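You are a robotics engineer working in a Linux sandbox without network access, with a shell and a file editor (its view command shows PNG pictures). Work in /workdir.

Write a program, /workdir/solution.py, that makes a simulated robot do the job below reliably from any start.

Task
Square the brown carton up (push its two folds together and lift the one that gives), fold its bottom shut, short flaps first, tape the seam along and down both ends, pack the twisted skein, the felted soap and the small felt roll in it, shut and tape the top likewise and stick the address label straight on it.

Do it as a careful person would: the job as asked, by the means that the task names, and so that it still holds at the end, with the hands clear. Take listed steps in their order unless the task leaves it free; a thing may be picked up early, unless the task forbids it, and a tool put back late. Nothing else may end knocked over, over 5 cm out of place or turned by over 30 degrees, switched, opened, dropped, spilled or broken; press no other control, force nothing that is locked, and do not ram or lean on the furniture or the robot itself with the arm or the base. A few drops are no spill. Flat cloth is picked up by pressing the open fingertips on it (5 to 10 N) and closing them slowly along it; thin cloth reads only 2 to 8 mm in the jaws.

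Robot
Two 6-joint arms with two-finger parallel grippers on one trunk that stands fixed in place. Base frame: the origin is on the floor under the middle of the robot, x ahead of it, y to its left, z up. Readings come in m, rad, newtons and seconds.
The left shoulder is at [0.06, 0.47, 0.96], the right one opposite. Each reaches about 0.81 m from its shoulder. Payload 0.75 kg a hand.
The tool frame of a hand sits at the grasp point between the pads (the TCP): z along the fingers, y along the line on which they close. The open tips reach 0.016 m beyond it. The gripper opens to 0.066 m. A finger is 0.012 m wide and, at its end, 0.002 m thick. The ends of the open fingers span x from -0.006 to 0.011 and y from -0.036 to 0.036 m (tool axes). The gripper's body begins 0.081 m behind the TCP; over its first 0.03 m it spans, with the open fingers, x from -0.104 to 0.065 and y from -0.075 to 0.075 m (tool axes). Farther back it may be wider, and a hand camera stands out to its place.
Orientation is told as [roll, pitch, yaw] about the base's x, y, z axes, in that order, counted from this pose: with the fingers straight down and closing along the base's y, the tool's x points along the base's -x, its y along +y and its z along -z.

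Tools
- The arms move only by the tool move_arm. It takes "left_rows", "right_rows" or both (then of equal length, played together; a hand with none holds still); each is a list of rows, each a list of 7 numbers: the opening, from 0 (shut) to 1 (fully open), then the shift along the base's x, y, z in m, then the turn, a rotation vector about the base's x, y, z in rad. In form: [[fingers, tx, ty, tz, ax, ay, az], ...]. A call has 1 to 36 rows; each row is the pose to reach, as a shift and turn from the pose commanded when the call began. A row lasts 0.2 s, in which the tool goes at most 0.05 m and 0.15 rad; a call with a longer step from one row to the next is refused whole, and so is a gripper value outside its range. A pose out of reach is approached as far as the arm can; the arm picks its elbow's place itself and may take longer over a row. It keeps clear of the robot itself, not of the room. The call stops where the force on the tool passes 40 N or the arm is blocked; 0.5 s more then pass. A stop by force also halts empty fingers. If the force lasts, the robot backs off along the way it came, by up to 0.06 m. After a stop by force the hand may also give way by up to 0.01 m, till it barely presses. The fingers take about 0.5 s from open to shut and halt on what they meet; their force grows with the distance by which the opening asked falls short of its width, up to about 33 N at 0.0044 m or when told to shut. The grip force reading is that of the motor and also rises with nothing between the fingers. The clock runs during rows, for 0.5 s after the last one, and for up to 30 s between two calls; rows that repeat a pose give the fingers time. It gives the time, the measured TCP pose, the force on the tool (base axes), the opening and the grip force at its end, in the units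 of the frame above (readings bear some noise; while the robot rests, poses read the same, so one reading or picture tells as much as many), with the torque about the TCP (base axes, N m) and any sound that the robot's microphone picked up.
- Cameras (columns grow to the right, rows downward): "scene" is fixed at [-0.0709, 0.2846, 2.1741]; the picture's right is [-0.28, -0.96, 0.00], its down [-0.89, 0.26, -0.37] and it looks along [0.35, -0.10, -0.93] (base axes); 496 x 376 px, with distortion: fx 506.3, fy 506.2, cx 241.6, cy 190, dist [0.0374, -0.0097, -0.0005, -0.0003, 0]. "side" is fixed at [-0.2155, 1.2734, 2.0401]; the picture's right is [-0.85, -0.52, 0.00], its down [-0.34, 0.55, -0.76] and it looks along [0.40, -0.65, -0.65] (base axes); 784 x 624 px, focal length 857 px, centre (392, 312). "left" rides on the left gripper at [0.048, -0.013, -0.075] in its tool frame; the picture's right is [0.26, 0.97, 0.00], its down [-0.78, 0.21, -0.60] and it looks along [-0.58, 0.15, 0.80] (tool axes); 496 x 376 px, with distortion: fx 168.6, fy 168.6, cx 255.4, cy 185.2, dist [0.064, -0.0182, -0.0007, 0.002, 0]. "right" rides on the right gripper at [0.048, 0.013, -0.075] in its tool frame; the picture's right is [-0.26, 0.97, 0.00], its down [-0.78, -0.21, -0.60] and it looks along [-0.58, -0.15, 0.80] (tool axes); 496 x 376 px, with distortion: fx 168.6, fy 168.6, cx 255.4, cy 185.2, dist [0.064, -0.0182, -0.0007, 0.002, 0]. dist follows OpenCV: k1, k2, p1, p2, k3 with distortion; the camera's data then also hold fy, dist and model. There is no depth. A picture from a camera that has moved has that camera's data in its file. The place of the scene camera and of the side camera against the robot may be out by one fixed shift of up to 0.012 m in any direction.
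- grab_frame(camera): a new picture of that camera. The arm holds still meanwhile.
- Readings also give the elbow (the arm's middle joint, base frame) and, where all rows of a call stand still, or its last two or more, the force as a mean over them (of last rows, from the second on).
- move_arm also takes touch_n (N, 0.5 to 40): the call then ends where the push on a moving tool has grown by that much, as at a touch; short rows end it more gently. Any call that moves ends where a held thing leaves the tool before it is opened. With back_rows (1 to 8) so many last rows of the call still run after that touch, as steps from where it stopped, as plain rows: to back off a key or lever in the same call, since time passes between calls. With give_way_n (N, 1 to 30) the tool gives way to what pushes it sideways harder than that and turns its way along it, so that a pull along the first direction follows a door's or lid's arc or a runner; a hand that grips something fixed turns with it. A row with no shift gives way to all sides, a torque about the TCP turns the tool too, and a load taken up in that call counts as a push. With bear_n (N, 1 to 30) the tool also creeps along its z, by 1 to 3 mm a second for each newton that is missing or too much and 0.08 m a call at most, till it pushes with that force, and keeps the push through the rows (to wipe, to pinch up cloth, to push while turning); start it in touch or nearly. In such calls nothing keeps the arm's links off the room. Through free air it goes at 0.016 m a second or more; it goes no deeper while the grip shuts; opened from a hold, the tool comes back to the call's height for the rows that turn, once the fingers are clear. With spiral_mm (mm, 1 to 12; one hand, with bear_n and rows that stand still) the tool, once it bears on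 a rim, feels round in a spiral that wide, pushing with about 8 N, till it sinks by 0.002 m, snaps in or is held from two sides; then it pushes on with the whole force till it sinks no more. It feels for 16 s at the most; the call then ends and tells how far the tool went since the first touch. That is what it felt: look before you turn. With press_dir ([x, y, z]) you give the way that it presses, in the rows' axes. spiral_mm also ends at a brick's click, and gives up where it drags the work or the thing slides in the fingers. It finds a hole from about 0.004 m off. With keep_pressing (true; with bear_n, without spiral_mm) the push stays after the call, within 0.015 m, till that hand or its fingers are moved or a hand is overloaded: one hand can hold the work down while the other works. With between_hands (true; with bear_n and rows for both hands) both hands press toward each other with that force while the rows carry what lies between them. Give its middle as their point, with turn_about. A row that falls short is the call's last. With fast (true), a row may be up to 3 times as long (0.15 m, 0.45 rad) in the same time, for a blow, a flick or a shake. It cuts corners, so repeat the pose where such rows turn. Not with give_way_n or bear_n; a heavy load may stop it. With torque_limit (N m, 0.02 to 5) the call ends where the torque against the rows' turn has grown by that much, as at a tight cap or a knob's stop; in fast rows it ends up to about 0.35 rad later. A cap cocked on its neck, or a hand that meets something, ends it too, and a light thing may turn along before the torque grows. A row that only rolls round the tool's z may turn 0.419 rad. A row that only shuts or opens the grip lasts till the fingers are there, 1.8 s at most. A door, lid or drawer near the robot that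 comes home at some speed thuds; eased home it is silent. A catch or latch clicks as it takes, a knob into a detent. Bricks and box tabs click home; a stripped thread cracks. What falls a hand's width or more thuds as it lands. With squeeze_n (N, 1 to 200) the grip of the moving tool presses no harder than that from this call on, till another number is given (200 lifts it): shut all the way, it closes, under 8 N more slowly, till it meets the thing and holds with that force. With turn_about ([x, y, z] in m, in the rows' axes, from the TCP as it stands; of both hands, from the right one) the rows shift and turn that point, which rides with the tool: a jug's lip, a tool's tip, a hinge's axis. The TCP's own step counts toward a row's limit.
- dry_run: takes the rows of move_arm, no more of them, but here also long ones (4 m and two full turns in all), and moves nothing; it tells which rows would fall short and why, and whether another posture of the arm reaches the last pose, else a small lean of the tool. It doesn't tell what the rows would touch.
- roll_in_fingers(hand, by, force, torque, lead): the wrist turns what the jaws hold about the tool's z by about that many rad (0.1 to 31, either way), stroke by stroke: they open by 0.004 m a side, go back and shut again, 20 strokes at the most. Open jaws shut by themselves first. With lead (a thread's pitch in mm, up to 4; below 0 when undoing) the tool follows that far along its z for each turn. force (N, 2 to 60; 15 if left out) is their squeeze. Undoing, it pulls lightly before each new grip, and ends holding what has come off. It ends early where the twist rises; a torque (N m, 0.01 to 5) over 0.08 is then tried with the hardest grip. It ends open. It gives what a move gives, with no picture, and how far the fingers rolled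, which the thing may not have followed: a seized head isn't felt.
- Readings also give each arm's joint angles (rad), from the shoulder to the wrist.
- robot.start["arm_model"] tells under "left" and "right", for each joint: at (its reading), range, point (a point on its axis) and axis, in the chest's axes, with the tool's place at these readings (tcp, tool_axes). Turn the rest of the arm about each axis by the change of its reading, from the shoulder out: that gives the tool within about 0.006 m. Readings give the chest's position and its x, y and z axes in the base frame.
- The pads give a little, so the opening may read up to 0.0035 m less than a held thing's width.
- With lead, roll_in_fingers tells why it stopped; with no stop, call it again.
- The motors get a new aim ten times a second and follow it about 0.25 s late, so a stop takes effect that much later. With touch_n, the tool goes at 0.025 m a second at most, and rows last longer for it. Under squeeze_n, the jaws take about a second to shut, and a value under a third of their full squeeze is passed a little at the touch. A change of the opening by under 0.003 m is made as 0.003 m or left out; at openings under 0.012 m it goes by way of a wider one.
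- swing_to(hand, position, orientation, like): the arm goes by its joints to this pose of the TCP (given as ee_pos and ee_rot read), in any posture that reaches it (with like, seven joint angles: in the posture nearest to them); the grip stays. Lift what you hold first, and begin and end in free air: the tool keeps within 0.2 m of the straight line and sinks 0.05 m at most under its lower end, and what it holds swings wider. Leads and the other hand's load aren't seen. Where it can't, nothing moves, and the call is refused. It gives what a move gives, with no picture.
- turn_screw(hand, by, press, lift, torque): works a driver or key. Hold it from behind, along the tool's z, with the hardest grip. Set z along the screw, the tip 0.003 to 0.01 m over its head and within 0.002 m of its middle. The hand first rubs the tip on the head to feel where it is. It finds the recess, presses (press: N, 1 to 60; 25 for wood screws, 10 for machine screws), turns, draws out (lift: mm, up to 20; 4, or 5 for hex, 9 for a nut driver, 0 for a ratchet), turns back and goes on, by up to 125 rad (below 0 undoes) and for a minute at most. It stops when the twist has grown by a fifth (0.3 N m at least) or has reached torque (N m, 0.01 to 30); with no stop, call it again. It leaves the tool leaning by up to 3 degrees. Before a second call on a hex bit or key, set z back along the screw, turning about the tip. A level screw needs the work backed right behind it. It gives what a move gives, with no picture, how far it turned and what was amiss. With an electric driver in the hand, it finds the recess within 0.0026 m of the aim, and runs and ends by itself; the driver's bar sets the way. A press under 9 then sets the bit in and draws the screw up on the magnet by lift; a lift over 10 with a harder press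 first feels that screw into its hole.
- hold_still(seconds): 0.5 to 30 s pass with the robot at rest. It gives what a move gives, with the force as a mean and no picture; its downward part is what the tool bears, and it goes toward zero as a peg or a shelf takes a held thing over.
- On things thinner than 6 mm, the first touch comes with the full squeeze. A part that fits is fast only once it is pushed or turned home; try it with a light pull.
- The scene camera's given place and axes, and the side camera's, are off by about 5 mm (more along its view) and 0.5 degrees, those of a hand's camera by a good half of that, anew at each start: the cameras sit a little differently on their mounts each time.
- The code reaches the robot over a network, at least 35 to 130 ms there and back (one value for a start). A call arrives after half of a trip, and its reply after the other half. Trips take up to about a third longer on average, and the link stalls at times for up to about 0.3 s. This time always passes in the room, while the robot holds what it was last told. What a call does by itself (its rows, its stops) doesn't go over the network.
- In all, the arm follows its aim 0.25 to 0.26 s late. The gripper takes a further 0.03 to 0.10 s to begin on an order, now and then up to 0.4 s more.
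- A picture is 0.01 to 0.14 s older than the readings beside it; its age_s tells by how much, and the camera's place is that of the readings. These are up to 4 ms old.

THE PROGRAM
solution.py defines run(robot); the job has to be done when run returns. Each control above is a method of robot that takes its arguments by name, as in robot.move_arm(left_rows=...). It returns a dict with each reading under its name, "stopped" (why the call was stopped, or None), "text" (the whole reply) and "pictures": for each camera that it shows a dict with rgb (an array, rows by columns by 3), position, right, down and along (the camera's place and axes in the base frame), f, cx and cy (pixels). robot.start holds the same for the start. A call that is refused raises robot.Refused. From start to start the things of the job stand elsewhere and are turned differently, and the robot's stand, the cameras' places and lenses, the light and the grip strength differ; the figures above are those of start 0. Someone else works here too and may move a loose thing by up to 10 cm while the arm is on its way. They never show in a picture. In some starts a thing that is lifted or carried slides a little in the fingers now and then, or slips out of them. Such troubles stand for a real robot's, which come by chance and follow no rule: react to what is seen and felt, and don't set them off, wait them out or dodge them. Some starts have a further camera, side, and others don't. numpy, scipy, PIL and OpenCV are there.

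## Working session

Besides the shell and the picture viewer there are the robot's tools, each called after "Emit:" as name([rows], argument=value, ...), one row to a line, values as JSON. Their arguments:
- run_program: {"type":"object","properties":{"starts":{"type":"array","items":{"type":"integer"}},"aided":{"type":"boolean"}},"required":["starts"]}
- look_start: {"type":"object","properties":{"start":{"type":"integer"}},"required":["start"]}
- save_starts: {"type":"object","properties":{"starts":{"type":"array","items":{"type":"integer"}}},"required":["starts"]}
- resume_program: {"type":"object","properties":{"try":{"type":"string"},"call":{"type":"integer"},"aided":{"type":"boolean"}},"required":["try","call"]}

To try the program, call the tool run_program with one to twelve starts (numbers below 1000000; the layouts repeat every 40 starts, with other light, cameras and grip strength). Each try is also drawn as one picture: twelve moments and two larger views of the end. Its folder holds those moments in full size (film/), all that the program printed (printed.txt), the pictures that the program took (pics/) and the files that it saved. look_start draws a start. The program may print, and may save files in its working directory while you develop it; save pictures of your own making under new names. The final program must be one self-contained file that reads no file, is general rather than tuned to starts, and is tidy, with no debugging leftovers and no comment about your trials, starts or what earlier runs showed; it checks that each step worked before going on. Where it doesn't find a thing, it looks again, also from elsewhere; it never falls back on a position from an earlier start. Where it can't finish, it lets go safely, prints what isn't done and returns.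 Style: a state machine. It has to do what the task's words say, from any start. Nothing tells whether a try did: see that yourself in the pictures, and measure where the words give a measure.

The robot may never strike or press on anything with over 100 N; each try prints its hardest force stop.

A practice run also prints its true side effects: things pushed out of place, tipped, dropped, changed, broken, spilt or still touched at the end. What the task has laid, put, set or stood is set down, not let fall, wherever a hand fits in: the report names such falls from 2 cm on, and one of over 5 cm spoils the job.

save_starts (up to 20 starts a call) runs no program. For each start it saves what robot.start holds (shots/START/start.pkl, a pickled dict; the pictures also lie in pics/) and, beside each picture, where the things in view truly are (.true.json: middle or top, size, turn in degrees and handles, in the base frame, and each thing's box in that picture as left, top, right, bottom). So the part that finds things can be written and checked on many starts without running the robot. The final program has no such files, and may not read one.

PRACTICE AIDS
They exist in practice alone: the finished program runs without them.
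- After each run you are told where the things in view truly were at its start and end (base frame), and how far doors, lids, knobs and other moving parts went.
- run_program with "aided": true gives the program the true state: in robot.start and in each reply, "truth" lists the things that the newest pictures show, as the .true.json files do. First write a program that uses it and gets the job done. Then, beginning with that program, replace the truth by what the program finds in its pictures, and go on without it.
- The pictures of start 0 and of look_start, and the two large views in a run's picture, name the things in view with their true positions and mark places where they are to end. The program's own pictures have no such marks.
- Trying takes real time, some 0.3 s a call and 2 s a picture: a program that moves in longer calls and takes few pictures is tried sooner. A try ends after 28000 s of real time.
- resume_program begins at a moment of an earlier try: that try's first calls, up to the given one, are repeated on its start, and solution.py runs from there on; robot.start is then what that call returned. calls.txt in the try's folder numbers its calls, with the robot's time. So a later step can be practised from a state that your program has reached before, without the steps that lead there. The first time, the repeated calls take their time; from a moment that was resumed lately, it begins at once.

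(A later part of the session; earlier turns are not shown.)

```bash
cd /workdir; cat dev/src/x1.py; cat dev/steps1.py; cat dev/gunlib.py; ls runs | tail -30
```

```text
def square(self):
    L, R = self.L, self.R; spy = SPY[0]
    def truth():
        self.eyes.look(); T = spy.fresh(1)
        if "brown carton" not in T: self.eyes.look(R); T = spy.fresh(2)
        w = [t["now"] if "back" not in k else 180 - t["now"] for k, t in T.items() if k.endswith("wall")]
        return T.get("brown carton"), (w or [-1])[0]
    first = True
    for ll, hl, lr, hr in CFG["trials"]:
        t, _ = truth()
        if t: self.flat = vec(*t["centre"][:2], t["yaw"])
        yaw = self.flat[2]; e = heading(yaw)
        left, right = level(self.flat) - 0.128 * e, level(self.flat) + 0.268 * e
        def both(up, inward=0.0, push=0.0):
            return {L: tip_at(left + inward * e + up * Z, lean(yaw, ll), 0.6, push * e), R: tip_at(right - inward * e + up * Z, lean(yaw + 180, lr), 0, -push * e)}
        if first: self.hands.travel(both(0.09)); first = False
        self.go(both(0.015), step=0.02, free=True)
        self.go(both(-0.006), step=0.005)
        zl, zr = L.tip[2], R.tip[2]
        left[2], right[2] = zl + hl / 1000, zr + hr / 1000
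        self.go(both(0.0), step=0.005)
        self.hands.creep(both(0.0, 0.018), 4)
        a = (L.tip[2] - zl, R.tip[2] - zr)
        self.go(both(0.0, 0.02, 2), step=0.005)
        left, right = L.tip, R.tip; d0 = norm(left - right)
        self.go(both(0.0, 0.0, 17), step=0.005)
        b = (L.tip[2] - zl, R.tip[2] - zr); d1 = norm(L.tip - R.tip)
        self.go({R: tip_at(right + 0.022 * Z - 0.002 * e, R.aim[1])}, step=0.005)
        t, w = truth()
        print(ll, hl, lr, hr, f"| z {zl:.3f} {zr:.3f} h {a[0]*1e3:.1f} {a[1]*1e3:.1f} > {b[0]*1e3:.1f} {b[1]*1e3:.1f} d {d0*1e3:.0f} {d1*1e3:.0f} {norm(L.tip - R.tip)*1e3:.0f} Rz {(R.tip[2]-zr)*1e3:.0f} | wall {w:.0f} tilt {t and t['tilt']}")
        self.go(both(0.003, 0.0, 5), step=0.006)
        self.go(both(0.006, -0.015), step=0.006)
        self.go(both(0.03, -0.015), step=0.02, free=True)
    return "done"
Job.square = square
TABLE = 0.74
def square(b, c, yaw, end=140):
    e = heading(yaw); n = np.cross(Z, e); c = vec(c[0], c[1], 0.74)
    RL = lean(yaw, 13); RR = lean(yaw + 180, 18)
    pl = c - 0.121 * e; pr = c + 0.261 * e
    b.go(L=tip_at(pl + 0.10 * Z, RL, 0.6), R=tip_at(pr + 0.10 * Z, RR, 0), free="LR")
    b.go(L=tip_at(pl + 0.02 * Z, RL), R=tip_at(pr + 0.02 * Z, RR), step=0.02, free="LR")
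    b.go(L=tip_at(pl + 0.001 * Z, RL), R=tip_at(pr, RR), step=0.004)
    zl, zr = b.L.tip[2] - 0.74, b.R.tip[2] - 0.74 + 0.0045
    b.go(L=tip_at(pl + zl * Z, RL), R=tip_at(pr + zr * Z, RR), step=0.005)
    b.go(L=tip_at(pl + 0.013 * e + zl * Z, RL, None, 2 * e), R=tip_at(pr - 0.013 * e + zr * Z, RR, None, -2 * e), step=0.005)
    pl, pr = b.L.tip.copy(), b.R.tip.copy()
    def slide(th):
        return np.interp(th, [30, 90], [0, 0.08]) * e
    def arc(th):
        t = math.radians(th)
        return pr + slide(th) + 0.14 * (math.cos(t) - 1) * e + (0.14 * math.sin(t) - np.interp(th, [30, 90], [0, 0.025])) * Z
    def force(th):
        return np.interp(th, [0, 10, 30, 60, 90], [17, 15, 10, 7, 6])
    def at(ts):
        b.go(L=[tip_at(pl + slide(t) + np.interp(t, [30, 90], [0, 0.008]) * Z, lean(yaw, np.interp(t, [30, 85], [13, 52])), None, force(t) * e) for t in ts],
             R=[tip_at(arc(t), lean(yaw + 180, np.interp(t, [40, 90], [18, 0])), None, -force(t) * e) for t in ts], step=0.01)
    at([0, 2, 4, 6, 8, 10]); at([14, 18, 22, 26, 30]); at([40, 50, 60, 70, 80, 90]); b.show(90); b.tr()
    top = b.R.tip.copy(); RR = b.R.aim[1]
    b.go(R=tip_at(top - 0.004 * Z, RR, None, -5 * e - 10 * Z), step=0.005)
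    b.go(L=[tip_at(b.L.tip + 0.03 * Z - 0.06 * e, b.L.aim[1], None, 0 * e), tip_at(pl + 0.18 * Z - 0.1 * e, RL)], free="L")
    def over(th, push):
        t = math.radians(th)
        return tip_at(top + 0.125 * math.cos(t) * e + 0.125 * (math.sin(t) - 1) * Z - 0.004 * Z, lean(yaw + 160, np.interp(th, [100, 140], [0, 25])) @ rot(Z, -20), None, push)
    b.go(R=[over(t, np.interp(t, [90, 120], [1, 0.3]) * (-4 * e - 10 * Z)) for t in range(95, end + 1, 5)], step=0.01); b.show(end, "R"); b.tr()
    b.go(R=[over(t, 0 * e) for t in range(end, 69, -10)], step=0.02); b.show(end, "R"); b.tr()
    b.go(R=(b.R.aim[0] + 0.03 * e + 0.08 * Z,), free="R")

def roll(b, c0, c1, yaw, half, phi0, phi1, lift, force=5.0, peek=False):
    """c0, c1: grip centre before and after; the axis runs along heading(yaw) from the left hand to the right."""
    e = heading(yaw)
    def hands(c, phi, gap, f):
        beta = np.clip(50 * math.cos(math.radians(phi)), -35, 35); Q = rot(e, phi); out = {}
        for key, s in (("L", 1), ("R", -1)):
            R = Q @ lean(yaw + 90 - 90 * s, 90 - beta)
            out[key] = tip_at(c - s * (half + gap) * e, R, 1.0, s * f * e)
        return out
    def go(poses, **k):
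        return b.go(L=[p["L"] for p in poses], R=[p["R"] for p in poses], **k)
    b.travel(**hands(c0 + 0.10 * Z, phi0, 0.04, 0)); b.joints()
    go([hands(c0, phi0, 0.03, 0)], free="LR"); b.show("beside")
    go([hands(c0, phi0, 0.005, 0), hands(c0, phi0, 0.0, force)], step=0.01); b.show("squeezed"); b.tr()
    way = []
    for k in np.linspace(0, 1, 13):
        way.append(hands(c0 + (c1 - c0) * k + lift(k) * Z, phi0 + (phi1 - phi0) * k, 0, force))
    for part in (way[:4], way[4:9], way[9:]):
        go(part, step=0.02); b.show("rolling"); b.tr(); b.joints()
    go([hands(c1, phi1, 0, force)], step=0.008); b.show("down"); b.tr()
    go([hands(c1, phi1, 0.0, 0), hands(c1, phi1, 0.04, 0)], step=0.01, free="LR"); b.tr()
    go([hands(c1 + 0.12 * Z, phi1, 0.06, 0)], free="LR")

def stand_up(b, c, yaw, goal, goal_yaw):
    """c: middle of the wall that lies on the table."""
    e = heading(yaw); n = np.cross(Z, e); mid = vec(c[0], c[1], TABLE + 0.0735)
    R = lean(yaw + 90, 45); p = mid + 0.107 * e - 0.095 * n
    b.travel(R=(p - 0.05 * R[:, 2] + 0.03 * Z - 0.02 * n, R, 1)); b.joints()
    b.go(R=(p - 0.04 * R[:, 2], R), free="R")
    b.go(R=(p, R), step=0.015); b.show("at flap", "R")
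    b.go(R=[(None, None, 0)] * 4); b.show("pinched", "R"); b.tr()
    way = []
    for k in np.linspace(0, 1, 13)[1:]:
        Q = rot(Z, (goal_yaw - yaw) * k) @ rot(e, -90 * k)
        z = np.interp(k, [0, 0.25, 0.6, 1], [0.0735, 0.17, 0.19, 0.16])
        m = mid + (goal - mid) * k; m[2] = TABLE + z
        way.append((m + Q @ (p - mid), Q @ R))
    for part in (way[:4], way[4:8], way[8:]):
        b.go(R=part, free="R"); b.show("turning", "R"); b.tr(); b.joints()
    b.go(R=(way[-1][0] - 0.039 * Z, None, None, -2 * Z), step=0.01); b.show("down", "R"); b.tr()
    b.go(R=[(None, None, 1, 0 * Z)] * 3); b.tr()
    b.go(R=(b.R.aim[0] - 0.07 * b.R.aim[1][:, 2],), free="R")

def frame(b, fresh=True):
    """Middle on the table, heading of the long sides, heading of the short sides (both mod 180)."""
    for cam in ("side", "scene") if fresh else ():
        b.look(cam); T = b.truth
        if "brown carton" in T:
            break
    T = b.known
    c, e = np.array(T["brown carton"]["centre"]), heading(T["brown carton"]["yaw"])
    n = np.cross(Z, e); n *= np.sign(n @ (np.array(T["brown carton inside"]["top"]) - c))
    th = math.radians(next((t["now"] if "back" not in k else 180 - t["now"] for k, t in b.truth.items() if k.endswith("wall")), 90))
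    d = math.cos(th) * e + math.sin(th) * n
    c = c + 0.07 * d + 0.002 * n; c[2] = TABLE
    return c, azimuth(e), azimuth(d)

def fold(b, c, d, normal, half, rim, r=0.05, tilt=58, grip=0.5, stops=(20, 45, 70, 90), keep=False):
    """d: from the middle to the left hand's crease; normal: that flap's outward normal."""
    def at(th, s):
        t = math.radians(th); off = 0.006
        n = s * normal
        return tip_at(c + s * half * d + rim * Z - (r * math.sin(t) - off * math.cos(t)) * n + (r * math.cos(t) + off * math.sin(t)) * Z, lean(azimuth(-n), tilt), grip)
    def go(ts, **k):
        return b.go(L=[at(t, 1) for t in ts], R=[at(t, -1) for t in ts], **k)
    def out(s, gap, up):
        p, R, g, _ = at(0, s)
        return p + gap * s * normal + up * Z, R, g
    b.travel(L=out(1, 0.05, 0.06), R=out(-1, 0.05, 0.06)); b.joints()
    b.go(L=out(1, 0.03, 0), R=out(-1, 0.03, 0), free="LR")
    last = 0
    for end in stops:
        go(list(range(last, end, 10)) + [end], step=0.012); last = end; b.show(f"{end} {tang(b.L, normal):.1f} {tang(b.R, normal):.1f}"); b.tr()
    if not keep:
        go(range(end, -1, -15), step=0.02)
        b.go(L=out(1, 0.04, 0.05), R=out(-1, 0.04, 0.05), free="LR"); b.tr()

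def tang(a, d):
    r = a.p - a.shoulder; t = unit(vec(-r[1], r[0], 0)); return a.force @ t / (t @ d)

def yaw_by(b, c, across, rim, angle, goal):
    """Pinch the long flap on the side of across and turn the carton about its middle."""
    R = lean(azimuth(across) + 90, 0); p = c + 0.072 * across + (rim + 0.055) * Z
    R = min((R, R @ rot(Z, 180)), key=lambda R: sum(b.R.cost(min(b.R.postures(c + Q @ (p - c), Q @ R)[0], key=b.R.cost)) for Q in (np.eye(3), rot(Z, angle))))
    b.travel(R=(p + 0.07 * Z, R, 1)); b.joints(); b.go(R=(p, R), step=0.015); b.go(R=[(None, None, 0)] * 4); b.show("pinch", "R")
    b.go(R=[(c + (goal - c) * k + rot(Z, angle * k) @ (p - c) + np.interp(k, [0, 0.2, 0.8, 1], [0.01, 0.02, 0.02, 0]) * Z, rot(Z, angle * k) @ R) for k in np.linspace(0, 1, 11)], step=0.02); b.joints(); b.tr()
    b.go(R=[(None, None, 1)] * 3); b.go(R=(b.R.aim[0] + 0.07 * Z,), free="R")

def crease(b, key, w, n, side, depth=0.024):
    """w: middle of the crease; n: inward; side: level and along the crease, away from the robot."""
    R = lean(azimuth(side), 10)
    def at(x, z, grip=1):
        return tip_at(w + 0.028 * side + (x - 0.036) * n + z * Z, R, grip)
    b.travel(**{key: at(-0.045, 0.11)})
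    b.go(**{key: at(-0.035, 0.048)}, free=key)
    for way in ([at(0.0, 0.048), at(0.02, 0.044)], [at(0.038, 0.03), at(0.042, 0.0)], [at(0.042, -depth)]):
        b.go(**{key: way}, step=0.012); b.show("fold", key); b.tr()
    b.go(**{key: [at(0.036, -depth, g) for g in (0.8, 0.6, 0.4, 0.2, 0, 0, 0)]}); b.show("crease", key); b.tr()

def pinch(b, key, p, side, down=4):
    R = lean(azimuth(side), 0); arm = getattr(b, key)
    R = min((R, R @ rot(Z, 180)), key=lambda R: arm.cost(min(arm.postures(p, R)[0], key=arm.cost)))
    b.travel(**{key: (p + 0.07 * Z, R, 1)}); b.go(**{key: (p, R)}, step=0.015); b.go(**{key: [(None, None, 0)] * 4}); b.go(**{key: (None, None, None, -down * Z)})

def let_go(b, keys, up=0.07):
    b.go(**{k: [(None, None, 1, 0 * Z)] * 3 for k in keys}); b.go(**{k: (getattr(b, k).aim[0] + up * Z,) for k in keys}, free=keys)

def recrease(b, key, w, n, side, depth=0.026):
    R = lean(azimuth(side), 10)
    def at(x, z, grip=1):
        return tip_at(w + 0.028 * side + (x - 0.036) * n + z * Z, R, grip)
    b.travel(**{key: at(0.042, 0.10)})
    b.go(**{key: at(0.042, 0.04)}, free=key)
    b.go(**{key: at(0.042, -depth)}, step=0.012); b.show("fold", key); b.tr()
    for _ in range(3):
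        if not b.go(**{key: [at(0.036, -depth, 0)] * 5}):
            break
    b.show("crease", key); b.tr()

def push_long(b, key, w, n, stops, r=0.055, tilt=55, grip=0.5):
    R = lean(azimuth(n), tilt)
    def at(th):
        t = math.radians(th); off = 0.005
        return tip_at(w + (r * math.sin(t) - off * math.cos(t)) * n + (r * math.cos(t) + off * math.sin(t)) * Z, R, grip)
    b.travel(**{key: (at(0)[0] - 0.05 * n + 0.05 * Z, R, grip)}); b.joints()
    b.go(**{key: (at(0)[0] - 0.03 * n, R)}, free=key)
    last = 0
    for end in stops:
        b.go(**{key: [at(t) for t in list(range(last, end, 10)) + [end]]}, step=0.012); last = end; b.show(f"{end} {tang(getattr(b, key), n):.1f}", key); b.tr()

def vee(b, key, w, n, stops, r=0.045, tilt=45, press=12, start=0):
    """Push a long flap in with the upper finger; the lower one ends at the wall."""
    arm = getattr(b, key)
    R = min((lean(azimuth(n), tilt, s) for s in (90, -90)), key=lambda R: arm.cost(min(arm.postures(w, R)[0], key=arm.cost)))
    up = R[:, 1] * np.sign(R[2, 1])
    def at(th, f=0, r=r):
        t = math.radians(th); off = 0.004
        return tip_at(w + (r * math.sin(t) - off * math.cos(t)) * n + (r * math.cos(t) + off * math.sin(t)) * Z - 0.034 * up, R, 1, -f * Z)
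    def arc(th):
        return at(th, np.interp(th, [45, 90], [0, press]), np.interp(th, [45, 90], [0.056, r]))
    b.travel(**{key: (arc(start)[0] - 0.05 * n + 0.05 * Z, R, 1)}); b.joints()
    b.go(**{key: (arc(start)[0] - 0.03 * n, R)}, free=key)
    last = start
    for end in stops:
        b.go(**{key: [arc(t) for t in list(range(last, end, 10)) + [end]]}, step=0.012); last = end; b.show(f"{end} {tang(arm, n):.1f}", key); b.tr()

def straddle(b, c, ya):
    s = heading(ya); n = heading(ya + 90); w = c - 0.07 * n + 0.171 * Z + 0.065 * s
    R = lean(ya + 180, 35)
    def at(th):
        t = math.radians(th); r = np.interp(th, [0, 90], [0.055, 0.048]); g = np.interp(th, [30, 90], [1, 0.6])
        return tip_at(w + (r * math.sin(t) - 0.002 * math.cos(t) + 0.033 * g) * n + (r * math.cos(t) + 0.003 * math.sin(t)) * Z, R, g, np.interp(th, [0, 20, 60, 90], [0, 1, 1, 1]) * 6 * math.cos(t) * n - np.interp(th, [0, 60, 90], [0, 6, 16]) * Z)
    b.go(L=[(b.L.aim[0], None, 1, 0 * Z)] * 3)
    b.go(L=at(0), free="L"); b.show("0", "L"); b.tr()
    for ts in ((10, 20, 30, 45), (55, 65, 75, 85, 90)):
        b.go(L=[at(t) for t in ts], step=0.01); b.show(ts[-1], "L"); b.tr()

def steady(b, key, w, n, r=0.04, press=12):
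    arm = getattr(b, key)
    R = min((lean(azimuth(n), 45, s) for s in (90, -90)), key=lambda R: arm.cost(min(arm.postures(w, R)[0], key=arm.cost)))
    up = R[:, 1] * np.sign(R[2, 1]); p = w + r * n + 0.002 * Z - 0.034 * up
    b.travel(**{key: tip_at(p + 0.04 * Z - 0.02 * n, R, 1)})
    b.go(**{key: tip_at(p + 0.015 * Z, R)}, free=key)
    b.go(**{key: tip_at(p, R, 1, -press * Z)}, step=0.006)

def flip(b, c, ya, force=12.0, sense=-1, beta0=40):
    """Squeeze the long walls and turn end over end; ya heads to the near end."""
    e = heading(ya + 90); yaw = ya + 90
    def hands(z, phi, gap, f):
        beta = np.clip(60 * math.cos(math.radians(phi)), -beta0, beta0); Q = rot(e, sense * phi); out = {}
        for key, s in (("L", 1), ("R", -1)):
            R = Q @ lean(yaw + 90 - 90 * s, 90 - beta, 90 + 90 * s * sense)
            out[key] = tip_at(c + z * Z - s * (0.072 + gap) * e, R, 1.0, s * f * e)
        return out
    def go(poses, **k):
        return b.go(L=[p["L"] for p in poses], R=[p["R"] for p in poses], **k)
    z0 = 0.10
    b.travel(**hands(z0 + 0.10, 0, 0.05, 0), like={'R': vec(0.8, 0, 2, -0.4, -0.4, -2.5)}); b.joints()
    go([hands(z0, 0, 0.03, 0)], free="LR"); b.show("beside")
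    go([hands(z0, 0, 0.005, 0), hands(z0, 0, 0.0, force)], step=0.01); b.show(f"squeezed {tang(b.L, e):.1f} {tang(b.R, e):.1f}"); b.tr()
    go([hands(z0 + 0.07, 0, 0.0, force)], step=0.015); b.show("lifted"); b.tr()
    for a in (0, 60, 120):
        go([hands(z0 + 0.07, phi, 0, force) for phi in range(a + 15, a + 61, 15)], step=0.02); b.show(f"{a + 60} {tang(b.L, e):.1f} {tang(b.R, e):.1f}"); b.tr(); b.joints()
    go([hands(0.175 - z0, 180, 0, force)], step=0.012); b.show("down"); b.tr()
    go([hands(0.175 - z0, 180, 0.0, 0), hands(0.175 - z0, 180, 0.04, 0)], step=0.01, free="LR"); b.tr()
    go([hands(0.2, 180, 0.07, 0)], free="LR")

def tip_on_end(b, c, ya, force=10.0, grip=0.7, z0=0.13, off=0.05):
    s = heading(ya); e = heading(ya + 90)
    def hands(phi, gap, f, up=0.0):
        t = math.radians(phi); out = {}
        g = c + (0.11 * phi / 90 - off) * s + (z0 * math.cos(t) + (0.107 + off) * math.sin(t) + up) * Z
        for key, k in (("L", 1), ("R", -1)):
            R = lean(azimuth(k * e), 86, k * (phi - 30))
            out[key] = tip_at(g - k * (0.0735 + gap) * e, R, grip, k * f * e)
        return out
    def go(poses, **k):
        return b.go(L=[p["L"] for p in poses], R=[p["R"] for p in poses], **k)
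    b.travel(**hands(0, 0.05, 0, 0.05)); b.joints()
    go([hands(0, 0.025, 0)], free="LR")
    go([hands(0, 0.003, 0), hands(0, 0, force)], step=0.01); b.show("squeezed"); b.tr()
    go([hands(phi, 0, force, 0.015) for phi in (0, 15, 30, 45)], step=0.02); b.show("45"); b.tr(); b.joints()
    go([hands(phi, 0, force, 0.015) for phi in (60, 75, 90)], step=0.02); b.show("90"); b.tr(); b.joints()
    go([hands(90, 0, force, -0.004)], step=0.008); b.show("down"); b.tr()
    go([hands(90, 0, 0, -0.004), hands(90, 0.04, 0)], step=0.01, free="LR"); b.tr()
    go([hands(90, 0.05, 0, 0.12)], free="LR")
    return c + (0.11 - off + 0.1745 - z0) * s

def set_upright(b, foot, ya, goal, goal_ya, tilt=55, roll=180):
    s = heading(ya); e = heading(ya + 90)
    p = foot - 0.15 * s + 0.137 * Z + 0.072 * e; R = lean(ya, tilt, roll)
    b.travel(R=(p - 0.06 * R[:, 2] + 0.05 * Z, R, 1)); b.joints()
    b.go(R=(p - 0.05 * R[:, 2], R), free="R")
    b.go(R=(p, R), step=0.015); b.show("at flap", "R")
    b.go(R=[(None, None, 0)] * 4); b.show("pinched", "R"); b.tr()
    end = goal + 0.03 * heading(goal_ya) + 0.072 * heading(goal_ya + 90)
    def at(phi, up):
        t = math.radians(phi); q = p + (end - p) * phi / 90; q[2] = TABLE + 0.137 * math.cos(t) + 0.15 * math.sin(t) + up
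        return q, rot(Z, (goal_ya - ya) * phi / 90) @ rot(e, phi) @ R
    for part in ((0, 15, 30), (45, 60), (75, 90)):
        b.go(R=[at(phi, 0.03) for phi in part], step=0.025); b.show(part[-1], "R"); b.tr(); b.joints()
    b.go(R=(*at(90, 0), None, -2 * Z), step=0.01); b.show("down", "R"); b.tr()
    b.go(R=[(None, None, 1, 0 * Z)] * 3); b.tr()
    b.go(R=(b.R.aim[0] - 0.07 * b.R.aim[1][:, 2],), free="R"); b.tr()
ROLLER = vec(0.1415, -0.0505, 0)
HANDLE = vec(-0.093, -0.018, 0)
def align(a, b):
    c = np.cross(unit(a), unit(b))
    return turn(c / max(norm(c), 1e-9) * math.atan2(norm(c), unit(a) @ unit(b)))
class Held:
    def __init__(self, b, g, yaw):
        self.b = b; G = rot(Z, yaw)
        self.R = b.R.R.T @ G; self.p = b.R.R.T @ (g + G @ ROLLER - b.R.p)
    def now(self):
        a = self.b.R
        return a.p + a.R @ self.p, a.R @ self.R
    def fix(self, apply=True, tag=""):
        self.b.look("side"); t = self.b.truth.get("teal tape gun")
        if not t:
            self.b.look("left"); t = self.b.truth.get("teal tape gun")
        a = self.b.R; r, G = self.now()
        c, h = np.array(t["centre"]), np.array(t["handles"][0])
        G2 = align(G @ HANDLE, h - c) @ G; r2 = c + G2 @ ROLLER
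        box = ""
        if "brown carton" in self.b.truth:
            cc, ya, _ = frame(self.b, False); s = heading(ya); fl = [round(v["now"]) for k, v in sorted(self.b.truth.items()) if k.endswith(("back bottom flap", "front bottom flap"))]
            box = f"s,n,z {(1000 * vec((r2 - cc) @ s, (r2 - cc) @ heading(ya + 90), r2[2] - 0.9145)).round(0)} psi {wrap(math.degrees(math.atan2(G2[2, 0], G2[:, 0] @ s)) + 180) - 180:.0f} box {cc[:2].round(3)} {ya} {fl}"
        print(f"   {tag} {box} off {(G.T @ (r2 - r) * 1000).round(0)} F {a.force.round(0)}")
        if apply:
            self.R, self.p = a.R.T @ G2, a.R.T @ (r2 - a.p)
    def at(self, point, s, psi):
        u = math.cos(math.radians(psi)) * s + math.sin(math.radians(psi)) * Z; w = np.cross(Z, s)
        R = np.column_stack([u, np.cross(w, u), w]) @ self.R.T
        return point - R @ self.p, R
def take_gun(b, du=-0.05, tilt=35, dz=0.0, roll=180):
    t = b.gun() or b.gun("scene") or b.gun("right") or dict(centre=[0.481, -0.309, 0.769], yaw=-6); g = np.array(t["centre"]); yaw = t["yaw"]
    u, v = heading(yaw), heading(yaw + 90)
    p = g + du * u - 0.018 * v + dz * Z; R = lean(yaw, tilt, roll)
    b.travel(R=(p + 0.12 * Z, R, 1)); b.joints()
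    b.go(R=(p + 0.04 * Z, R, 1), free="R")
    b.go(R=(p, R), step=0.015)
    b.go(R=[(None, None, 0)] * 4)
    h = Held(b, g, yaw)
    b.go(R=(p + 0.12 * Z, R, None, 3.5 * Z), step=0.02); h.fix(tag="lifted")
    return h
def nominal(b, tilt=35, du=-0.05, roll=180):
    h = Held(b, vec(0, 0, 0), 0); Rg = lean(0, tilt, roll)
    h.R, h.p = Rg.T, Rg.T @ (ROLLER - vec(du, -0.018, 0))
    return h
def tape(b):
    return {k: v for k, v in b.truth.items() if "tape" in k and "gun" not in k}
def put_gun(b, h, g, yaw):
    G = rot(Z, yaw); R = G @ h.R.T; p = g + G @ ROLLER - R @ h.p
    b.travel(R=(p + 0.15 * Z, R, 0, 3.5 * Z)); b.joints(); h.fix(True, "over home")
    R = G @ h.R.T; p = g + G @ ROLLER - R @ h.p
    R = lean(yaw, 35, 180); p = g + G @ vec(-0.05, -0.018, 0) + (p - g - G @ vec(-0.05, -0.018, 0)) * vec(1, 1, 0)
    b.go(R=(p + 0.07 * Z, R), free="R"); b.go(R=(p + 0.004 * Z, R, None, 0 * Z), step=0.008); b.show("gun down", "R"); b.gun()
    b.go(R=[(None, None, 1)] * 3); b.go(R=(p + 0.12 * Z, R), free="R"); b.gun()
046_start2
047_start2
048_start2
049_start2
050_start2
051_start2
052_start2
053_start2
054_start2
055_start2
056_start2
057_start2
058_start2
059_start2
060_start0
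060_start10
060_start22
060_start26
060_start3
060_start39
060_start5
060_start6
061_start0
061_start10
061_start18
061_start5
062_start0
062_start21
062_start5
063_start5
```

```bash
cd /workdir; for f in e29 e30 e33 e35 e36 e37; do echo "## $f"; cat dev/$f.py; done
```

```text
## e29
def run(robot):
    b = Hands(robot); b.L.grip = 0.6; b.R.grip = 0
    c, ya, yb = frame(b)
    s = heading(ya); n = heading(ya + 90); top = c + 0.1745 * Z
    h = nominal(b, 52); h.fix()
    edge = top - 0.107 * s
    b.R.push = 3.5 * Z
    b.R.cmd = b.R.command(b.R.p, b.R.R, b.R.q, b.R.drag)
    b.go(R=(*h.at(edge - 0.012 * s - 0.05 * Z, s, -93), None, 3.5 * Z + 7 * s), step=0.005); h.fix(False, f"pressed {tang(b.R, s):.1f}")
    b.go(R=h.at(edge - 0.012 * s - 0.03 * Z, s, -95), step=0.005); h.fix(True, f"-30 {tang(b.R, s):.1f}")
    b.go(R=h.at(edge - 0.012 * s - 0.01 * Z, s, -100), step=0.005); h.fix(False, f"-10 {tang(b.R, s):.1f}")
    b.go(R=h.at(edge - 0.012 * s + 0.004 * Z, s, -108), step=0.005); h.fix(False, f"a {tang(b.R, s):.1f}")
    b.go(R=(*h.at(edge - 0.008 * s + 0.016 * Z, s, -114), None, 3.5 * Z + 4 * s), step=0.005); h.fix(False, "b")
    b.go(R=(*h.at(edge + 0.012 * s + 0.014 * Z, s, -116), None, 1 * Z), step=0.005); h.fix(False, "c")
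    if (h.now()[0] - edge) @ s < 0.002:
        return
    b.go(R=(*h.at(edge + 0.04 * s + 0.012 * Z, s, -116), None, -4 * Z), step=0.008); h.fix(True, "d")
    b.go(R=h.at(top + 0.012 * Z - 0.03 * s, s, -110), step=0.01); h.fix(True, "mid")
    b.go(L=(b.L.p + 0.045 * Z,), step=0.008, free="L"); h.fix(False, "left off")
    b.go(L=(b.L.p - 0.08 * n, None, 1), free="L")
    c, ya, yb = frame(b); s = heading(ya); n = heading(ya + 90); top = c + 0.1745 * Z
    steady(b, "L", top - 0.07 * n - 0.02 * s, n); h.fix(False, "steady")
    for x, psi in ((0.0, -110), (0.03, -115), (0.06, -125), (0.08, -135), (0.10, -150)):
        c, ya, yb = frame(b, False); s = heading(ya); n = heading(ya + 90); top = c + 0.1745 * Z
        b.go(R=h.at(top + 0.012 * Z + x * s, s, psi), step=0.01); h.fix(True, f"{x}")
    edge = top + 0.107 * s
    b.go(R=(*h.at(edge + 0.015 * s + 0.008 * Z, s, -155), None, 1 * Z), step=0.005); h.fix(True, "e")
    b.go(R=(*h.at(edge + 0.012 * s - 0.005 * Z, s, -160), None, 3.5 * Z - 6 * s), step=0.005); h.fix(True, f"f {tang(b.R, s):.1f}")
    for z in (-0.025, -0.045):
        b.go(R=h.at(edge + 0.012 * s + z * Z, s, -160), step=0.006); h.fix(False, f"{z} {tang(b.R, s):.1f}")
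    b.joints(); b.look("scene")
    b.dump()
## e30
def run(robot):
    b = Hands(robot); b.L.grip = 1; b.R.grip = 0
    c, ya, yb = frame(b)
    s = heading(ya); n = heading(ya + 90); top = c + 0.1745 * Z
    h = nominal(b, 52); h.fix()
    edge = top + 0.107 * s
    b.R.push = 3.5 * Z - 5 * s
    b.R.cmd = b.R.command(b.R.p, b.R.R, b.R.q, b.R.drag)
    at = edge + 0.013 * s - 0.06 * Z
    b.go(R=h.at(at - 0.015 * Z, s, -157), step=0.006); h.fix(False, f"lower {tang(b.R, s):.1f}")
    for psi in (-150, -143, -136, -128):
        b.go(R=h.at(at + (0.004 if psi > -140 else 0) * s, s, psi), step=0.006); h.fix(False, f"{psi} {tang(b.R, s):.1f}")
    for d in (0.01, 0.03):
        b.go(R=(*h.at(at + d * s, s, -128), None, 3.5 * Z), step=0.01); h.fix(False, f"away {d} {tang(b.R, s):.1f}")
    b.go(R=h.at(at + 0.04 * s + 0.12 * Z, s, -120), free="R"); h.fix(False, "up")
    b.go(R=h.at(at + 0.02 * s + 0.14 * Z + 0.2 * n, s, -100), free="R")
    b.go(L=(b.L.p + 0.06 * Z, None, None, 0 * Z), step=0.01, free="L"); b.tr()
    b.travel(L=(top + 0.16 * s + 0.05 * Z, lean(ya + 180, 30), 1)); b.look("left"); b.look("scene")
    b.travel(L=(top - 0.19 * s + 0.06 * Z - 0.04 * n, lean(ya + 160, 45, 180), 1)); b.look("left"); b.joints(); b.tr()
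    b.dump()
## e33
def run(robot):
    b = Hands(robot); b.L.grip = 1; b.R.grip = 1
    c, ya, yb = frame(b)
    foot = tip_on_end(b, c, ya)
    b.travel(L=(vec(0.3, 0.3, 1.05), lean(-30, 0), 1))
    set_upright(b, foot, ya, vec(0.37, 0.02, TABLE), 150)
    b.look("scene"); b.dump()
## e35
def lab(b, cam="side"):
    b.look(cam); t = b.truth.get("address label")
    print("   LAB", t and {k: v for k, v in t.items() if k not in ("name", "box")})
    return t
def run(robot):
    b = Hands(robot); b.L.grip = 1; b.R.grip = 1
    t = lab(b) or lab(b, "scene")
    c = np.array(t["centre"]); ya = t["yaw"] + 90; u = heading(ya)
    R = min((lean(ya, 55, s) for s in (90, -90)), key=lambda R: b.R.cost(min(b.R.postures(c, R)[0], key=b.R.cost)))
    p = c - 0.043 * u
    b.travel(L=(vec(0.3, 0.3, 1.05), lean(-30, 0), 1), R=tip_at(p - 0.06 * u + 0.05 * Z, R, 0.7)); b.joints()
    b.go(R=tip_at(p - 0.03 * u, R), free="R"); b.settle("R"); b.look("right")
    b.go(R=tip_at(p, R), step=0.008); b.show("at", "R"); b.look("right"); lab(b)
    b.go(R=[(None, None, 0)] * 4); b.show("pinch", "R"); b.look("right"); lab(b)
    for k in (0.015, 0.04, 0.08):
        b.go(R=tip_at(p + k * Z - 0.3 * k * u, R), step=0.008); b.show(k, "R"); lab(b)
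    b.look("right")
    b.travel(R=tip_at(vec(0.42, -0.2, 1.0), rot(Z, 20) @ R)); lab(b); b.look("right")
    b.dump()
## e36
def lab(b, cam="side"):
    b.look(cam); t = b.truth.get("address label")
    print("   LAB", t and {k: v for k, v in t.items() if k not in ("name", "box", "size")}, b.truth.get("brown carton", {}).get("centre"))
    return t
def run(robot):
    b = Hands(robot); b.L.grip = 1; b.R.grip = 0
    c, ya, yb = frame(b); u = heading(ya + 180); top = c + 0.1745 * Z
    t = lab(b)
    inhand = b.R.R.T @ (np.array(t["centre"]) - b.R.tip); print(inhand, c, ya)
    dyaw = wrap(ya + 180 - (t["yaw"] + 90))
    R = rot(Z, dyaw) @ b.R.R
    far = top + 0.057 * u
    off = R @ inhand; d = unit(off); L = norm(off) + 0.057
    p = far - L * d
    b.travel(R=tip_at(p + 0.05 * Z, R, 0)); b.settle("R"); b.joints(); t = lab(b)
    off = np.array(t["centre"]) - b.R.tip; d = unit(off); L = norm(off) + 0.057; p = far - L * d; print(off, L)
    b.go(R=tip_at(p + 0.01 * Z, R), step=0.01, free="R"); lab(b)
    for a in (45, 38, 30, 20, 10, 4):
        t = math.radians(a)
        b.go(R=tip_at(far - (L - 0.003) * math.cos(t) * u + (L * math.sin(t) - 0.002) * Z, R), step=0.006); b.show(a, "R"); lab(b)
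    b.look("right")
    b.go(R=[(None, None, 0.15)] * 3); b.show("open", "R"); lab(b)
    for k in (0.01, 0.03):
        b.go(R=tip_at(far - (L + k) * u + 0.006 * Z, R), step=0.004); b.show(k, "R"); lab(b)
    b.look("right")
    b.go(R=tip_at(far - (L + 0.05) * u + 0.06 * Z, R)); lab(b)
    b.look("right")
    b.dump()
## e37
def lab(b, cam="side"):
    b.look(cam); t = b.truth.get("address label")
    print("   LAB", t and {k: v for k, v in t.items() if k not in ("name", "box", "size")}, b.truth.get("brown carton", {}).get("centre"))
    return t
def run(robot):
    b = Hands(robot); b.L.grip = 1; b.R.grip = 0
    c, ya, yb = frame(b); u = heading(ya + 180); top = c + 0.1745 * Z
    t = lab(b); m = np.array(t["centre"]); m[2] = top[2]
    R = min((lean(ya, 15, s) for s in (0, 180)), key=lambda R: R[:, 0] @ u)
    b.travel(L=tip_at(m + 0.02 * u + 0.06 * Z, R, 0.7)); b.joints(); b.settle("L")
    b.go(L=tip_at(m + 0.02 * u + 0.015 * Z, R), free="L"); b.look("left")
    b.go(L=tip_at(m + 0.02 * u, R, None, -6 * Z), step=0.005); b.show("press"); lab(b)
    b.go(R=[(None, None, 0.15)] * 3); b.show("open", "R"); lab(b); p = b.R.tip + 0.002 * Z; RR = b.R.aim[1]
    for k in (0.005, 0.01, 0.02, 0.04):
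        b.go(R=tip_at(p - k * u, RR), step=0.004); b.show(k, "R"); lab(b)
    b.look("right")
    b.go(R=tip_at(p - 0.07 * u + 0.04 * Z - 0.05 * Y, RR)); lab(b)
    b.look("right"); b.look("left")
    b.go(L=tip_at(m + 0.02 * u + 0.02 * Z, R, None, 0 * Z), free="L"); lab(b)
    b.travel(R=(vec(0.3, -0.2, 1.05), lean(30, 0), 1))
    for k in (-0.01, -0.045):
        b.go(L=tip_at(m + k * u + 0.02 * Z, R), free="L")
        b.go(L=tip_at(m + k * u, R, None, -6 * Z), step=0.005); b.show("press", "L"); lab(b)
        b.go(L=tip_at(m + k * u + 0.02 * Z, R, None, 0 * Z), free="L"); lab(b)
    b.go(L=tip_at(m + 0.06 * Z + 0.05 * u, R), free="L"); b.look("left"); lab(b)
    b.dump()
```

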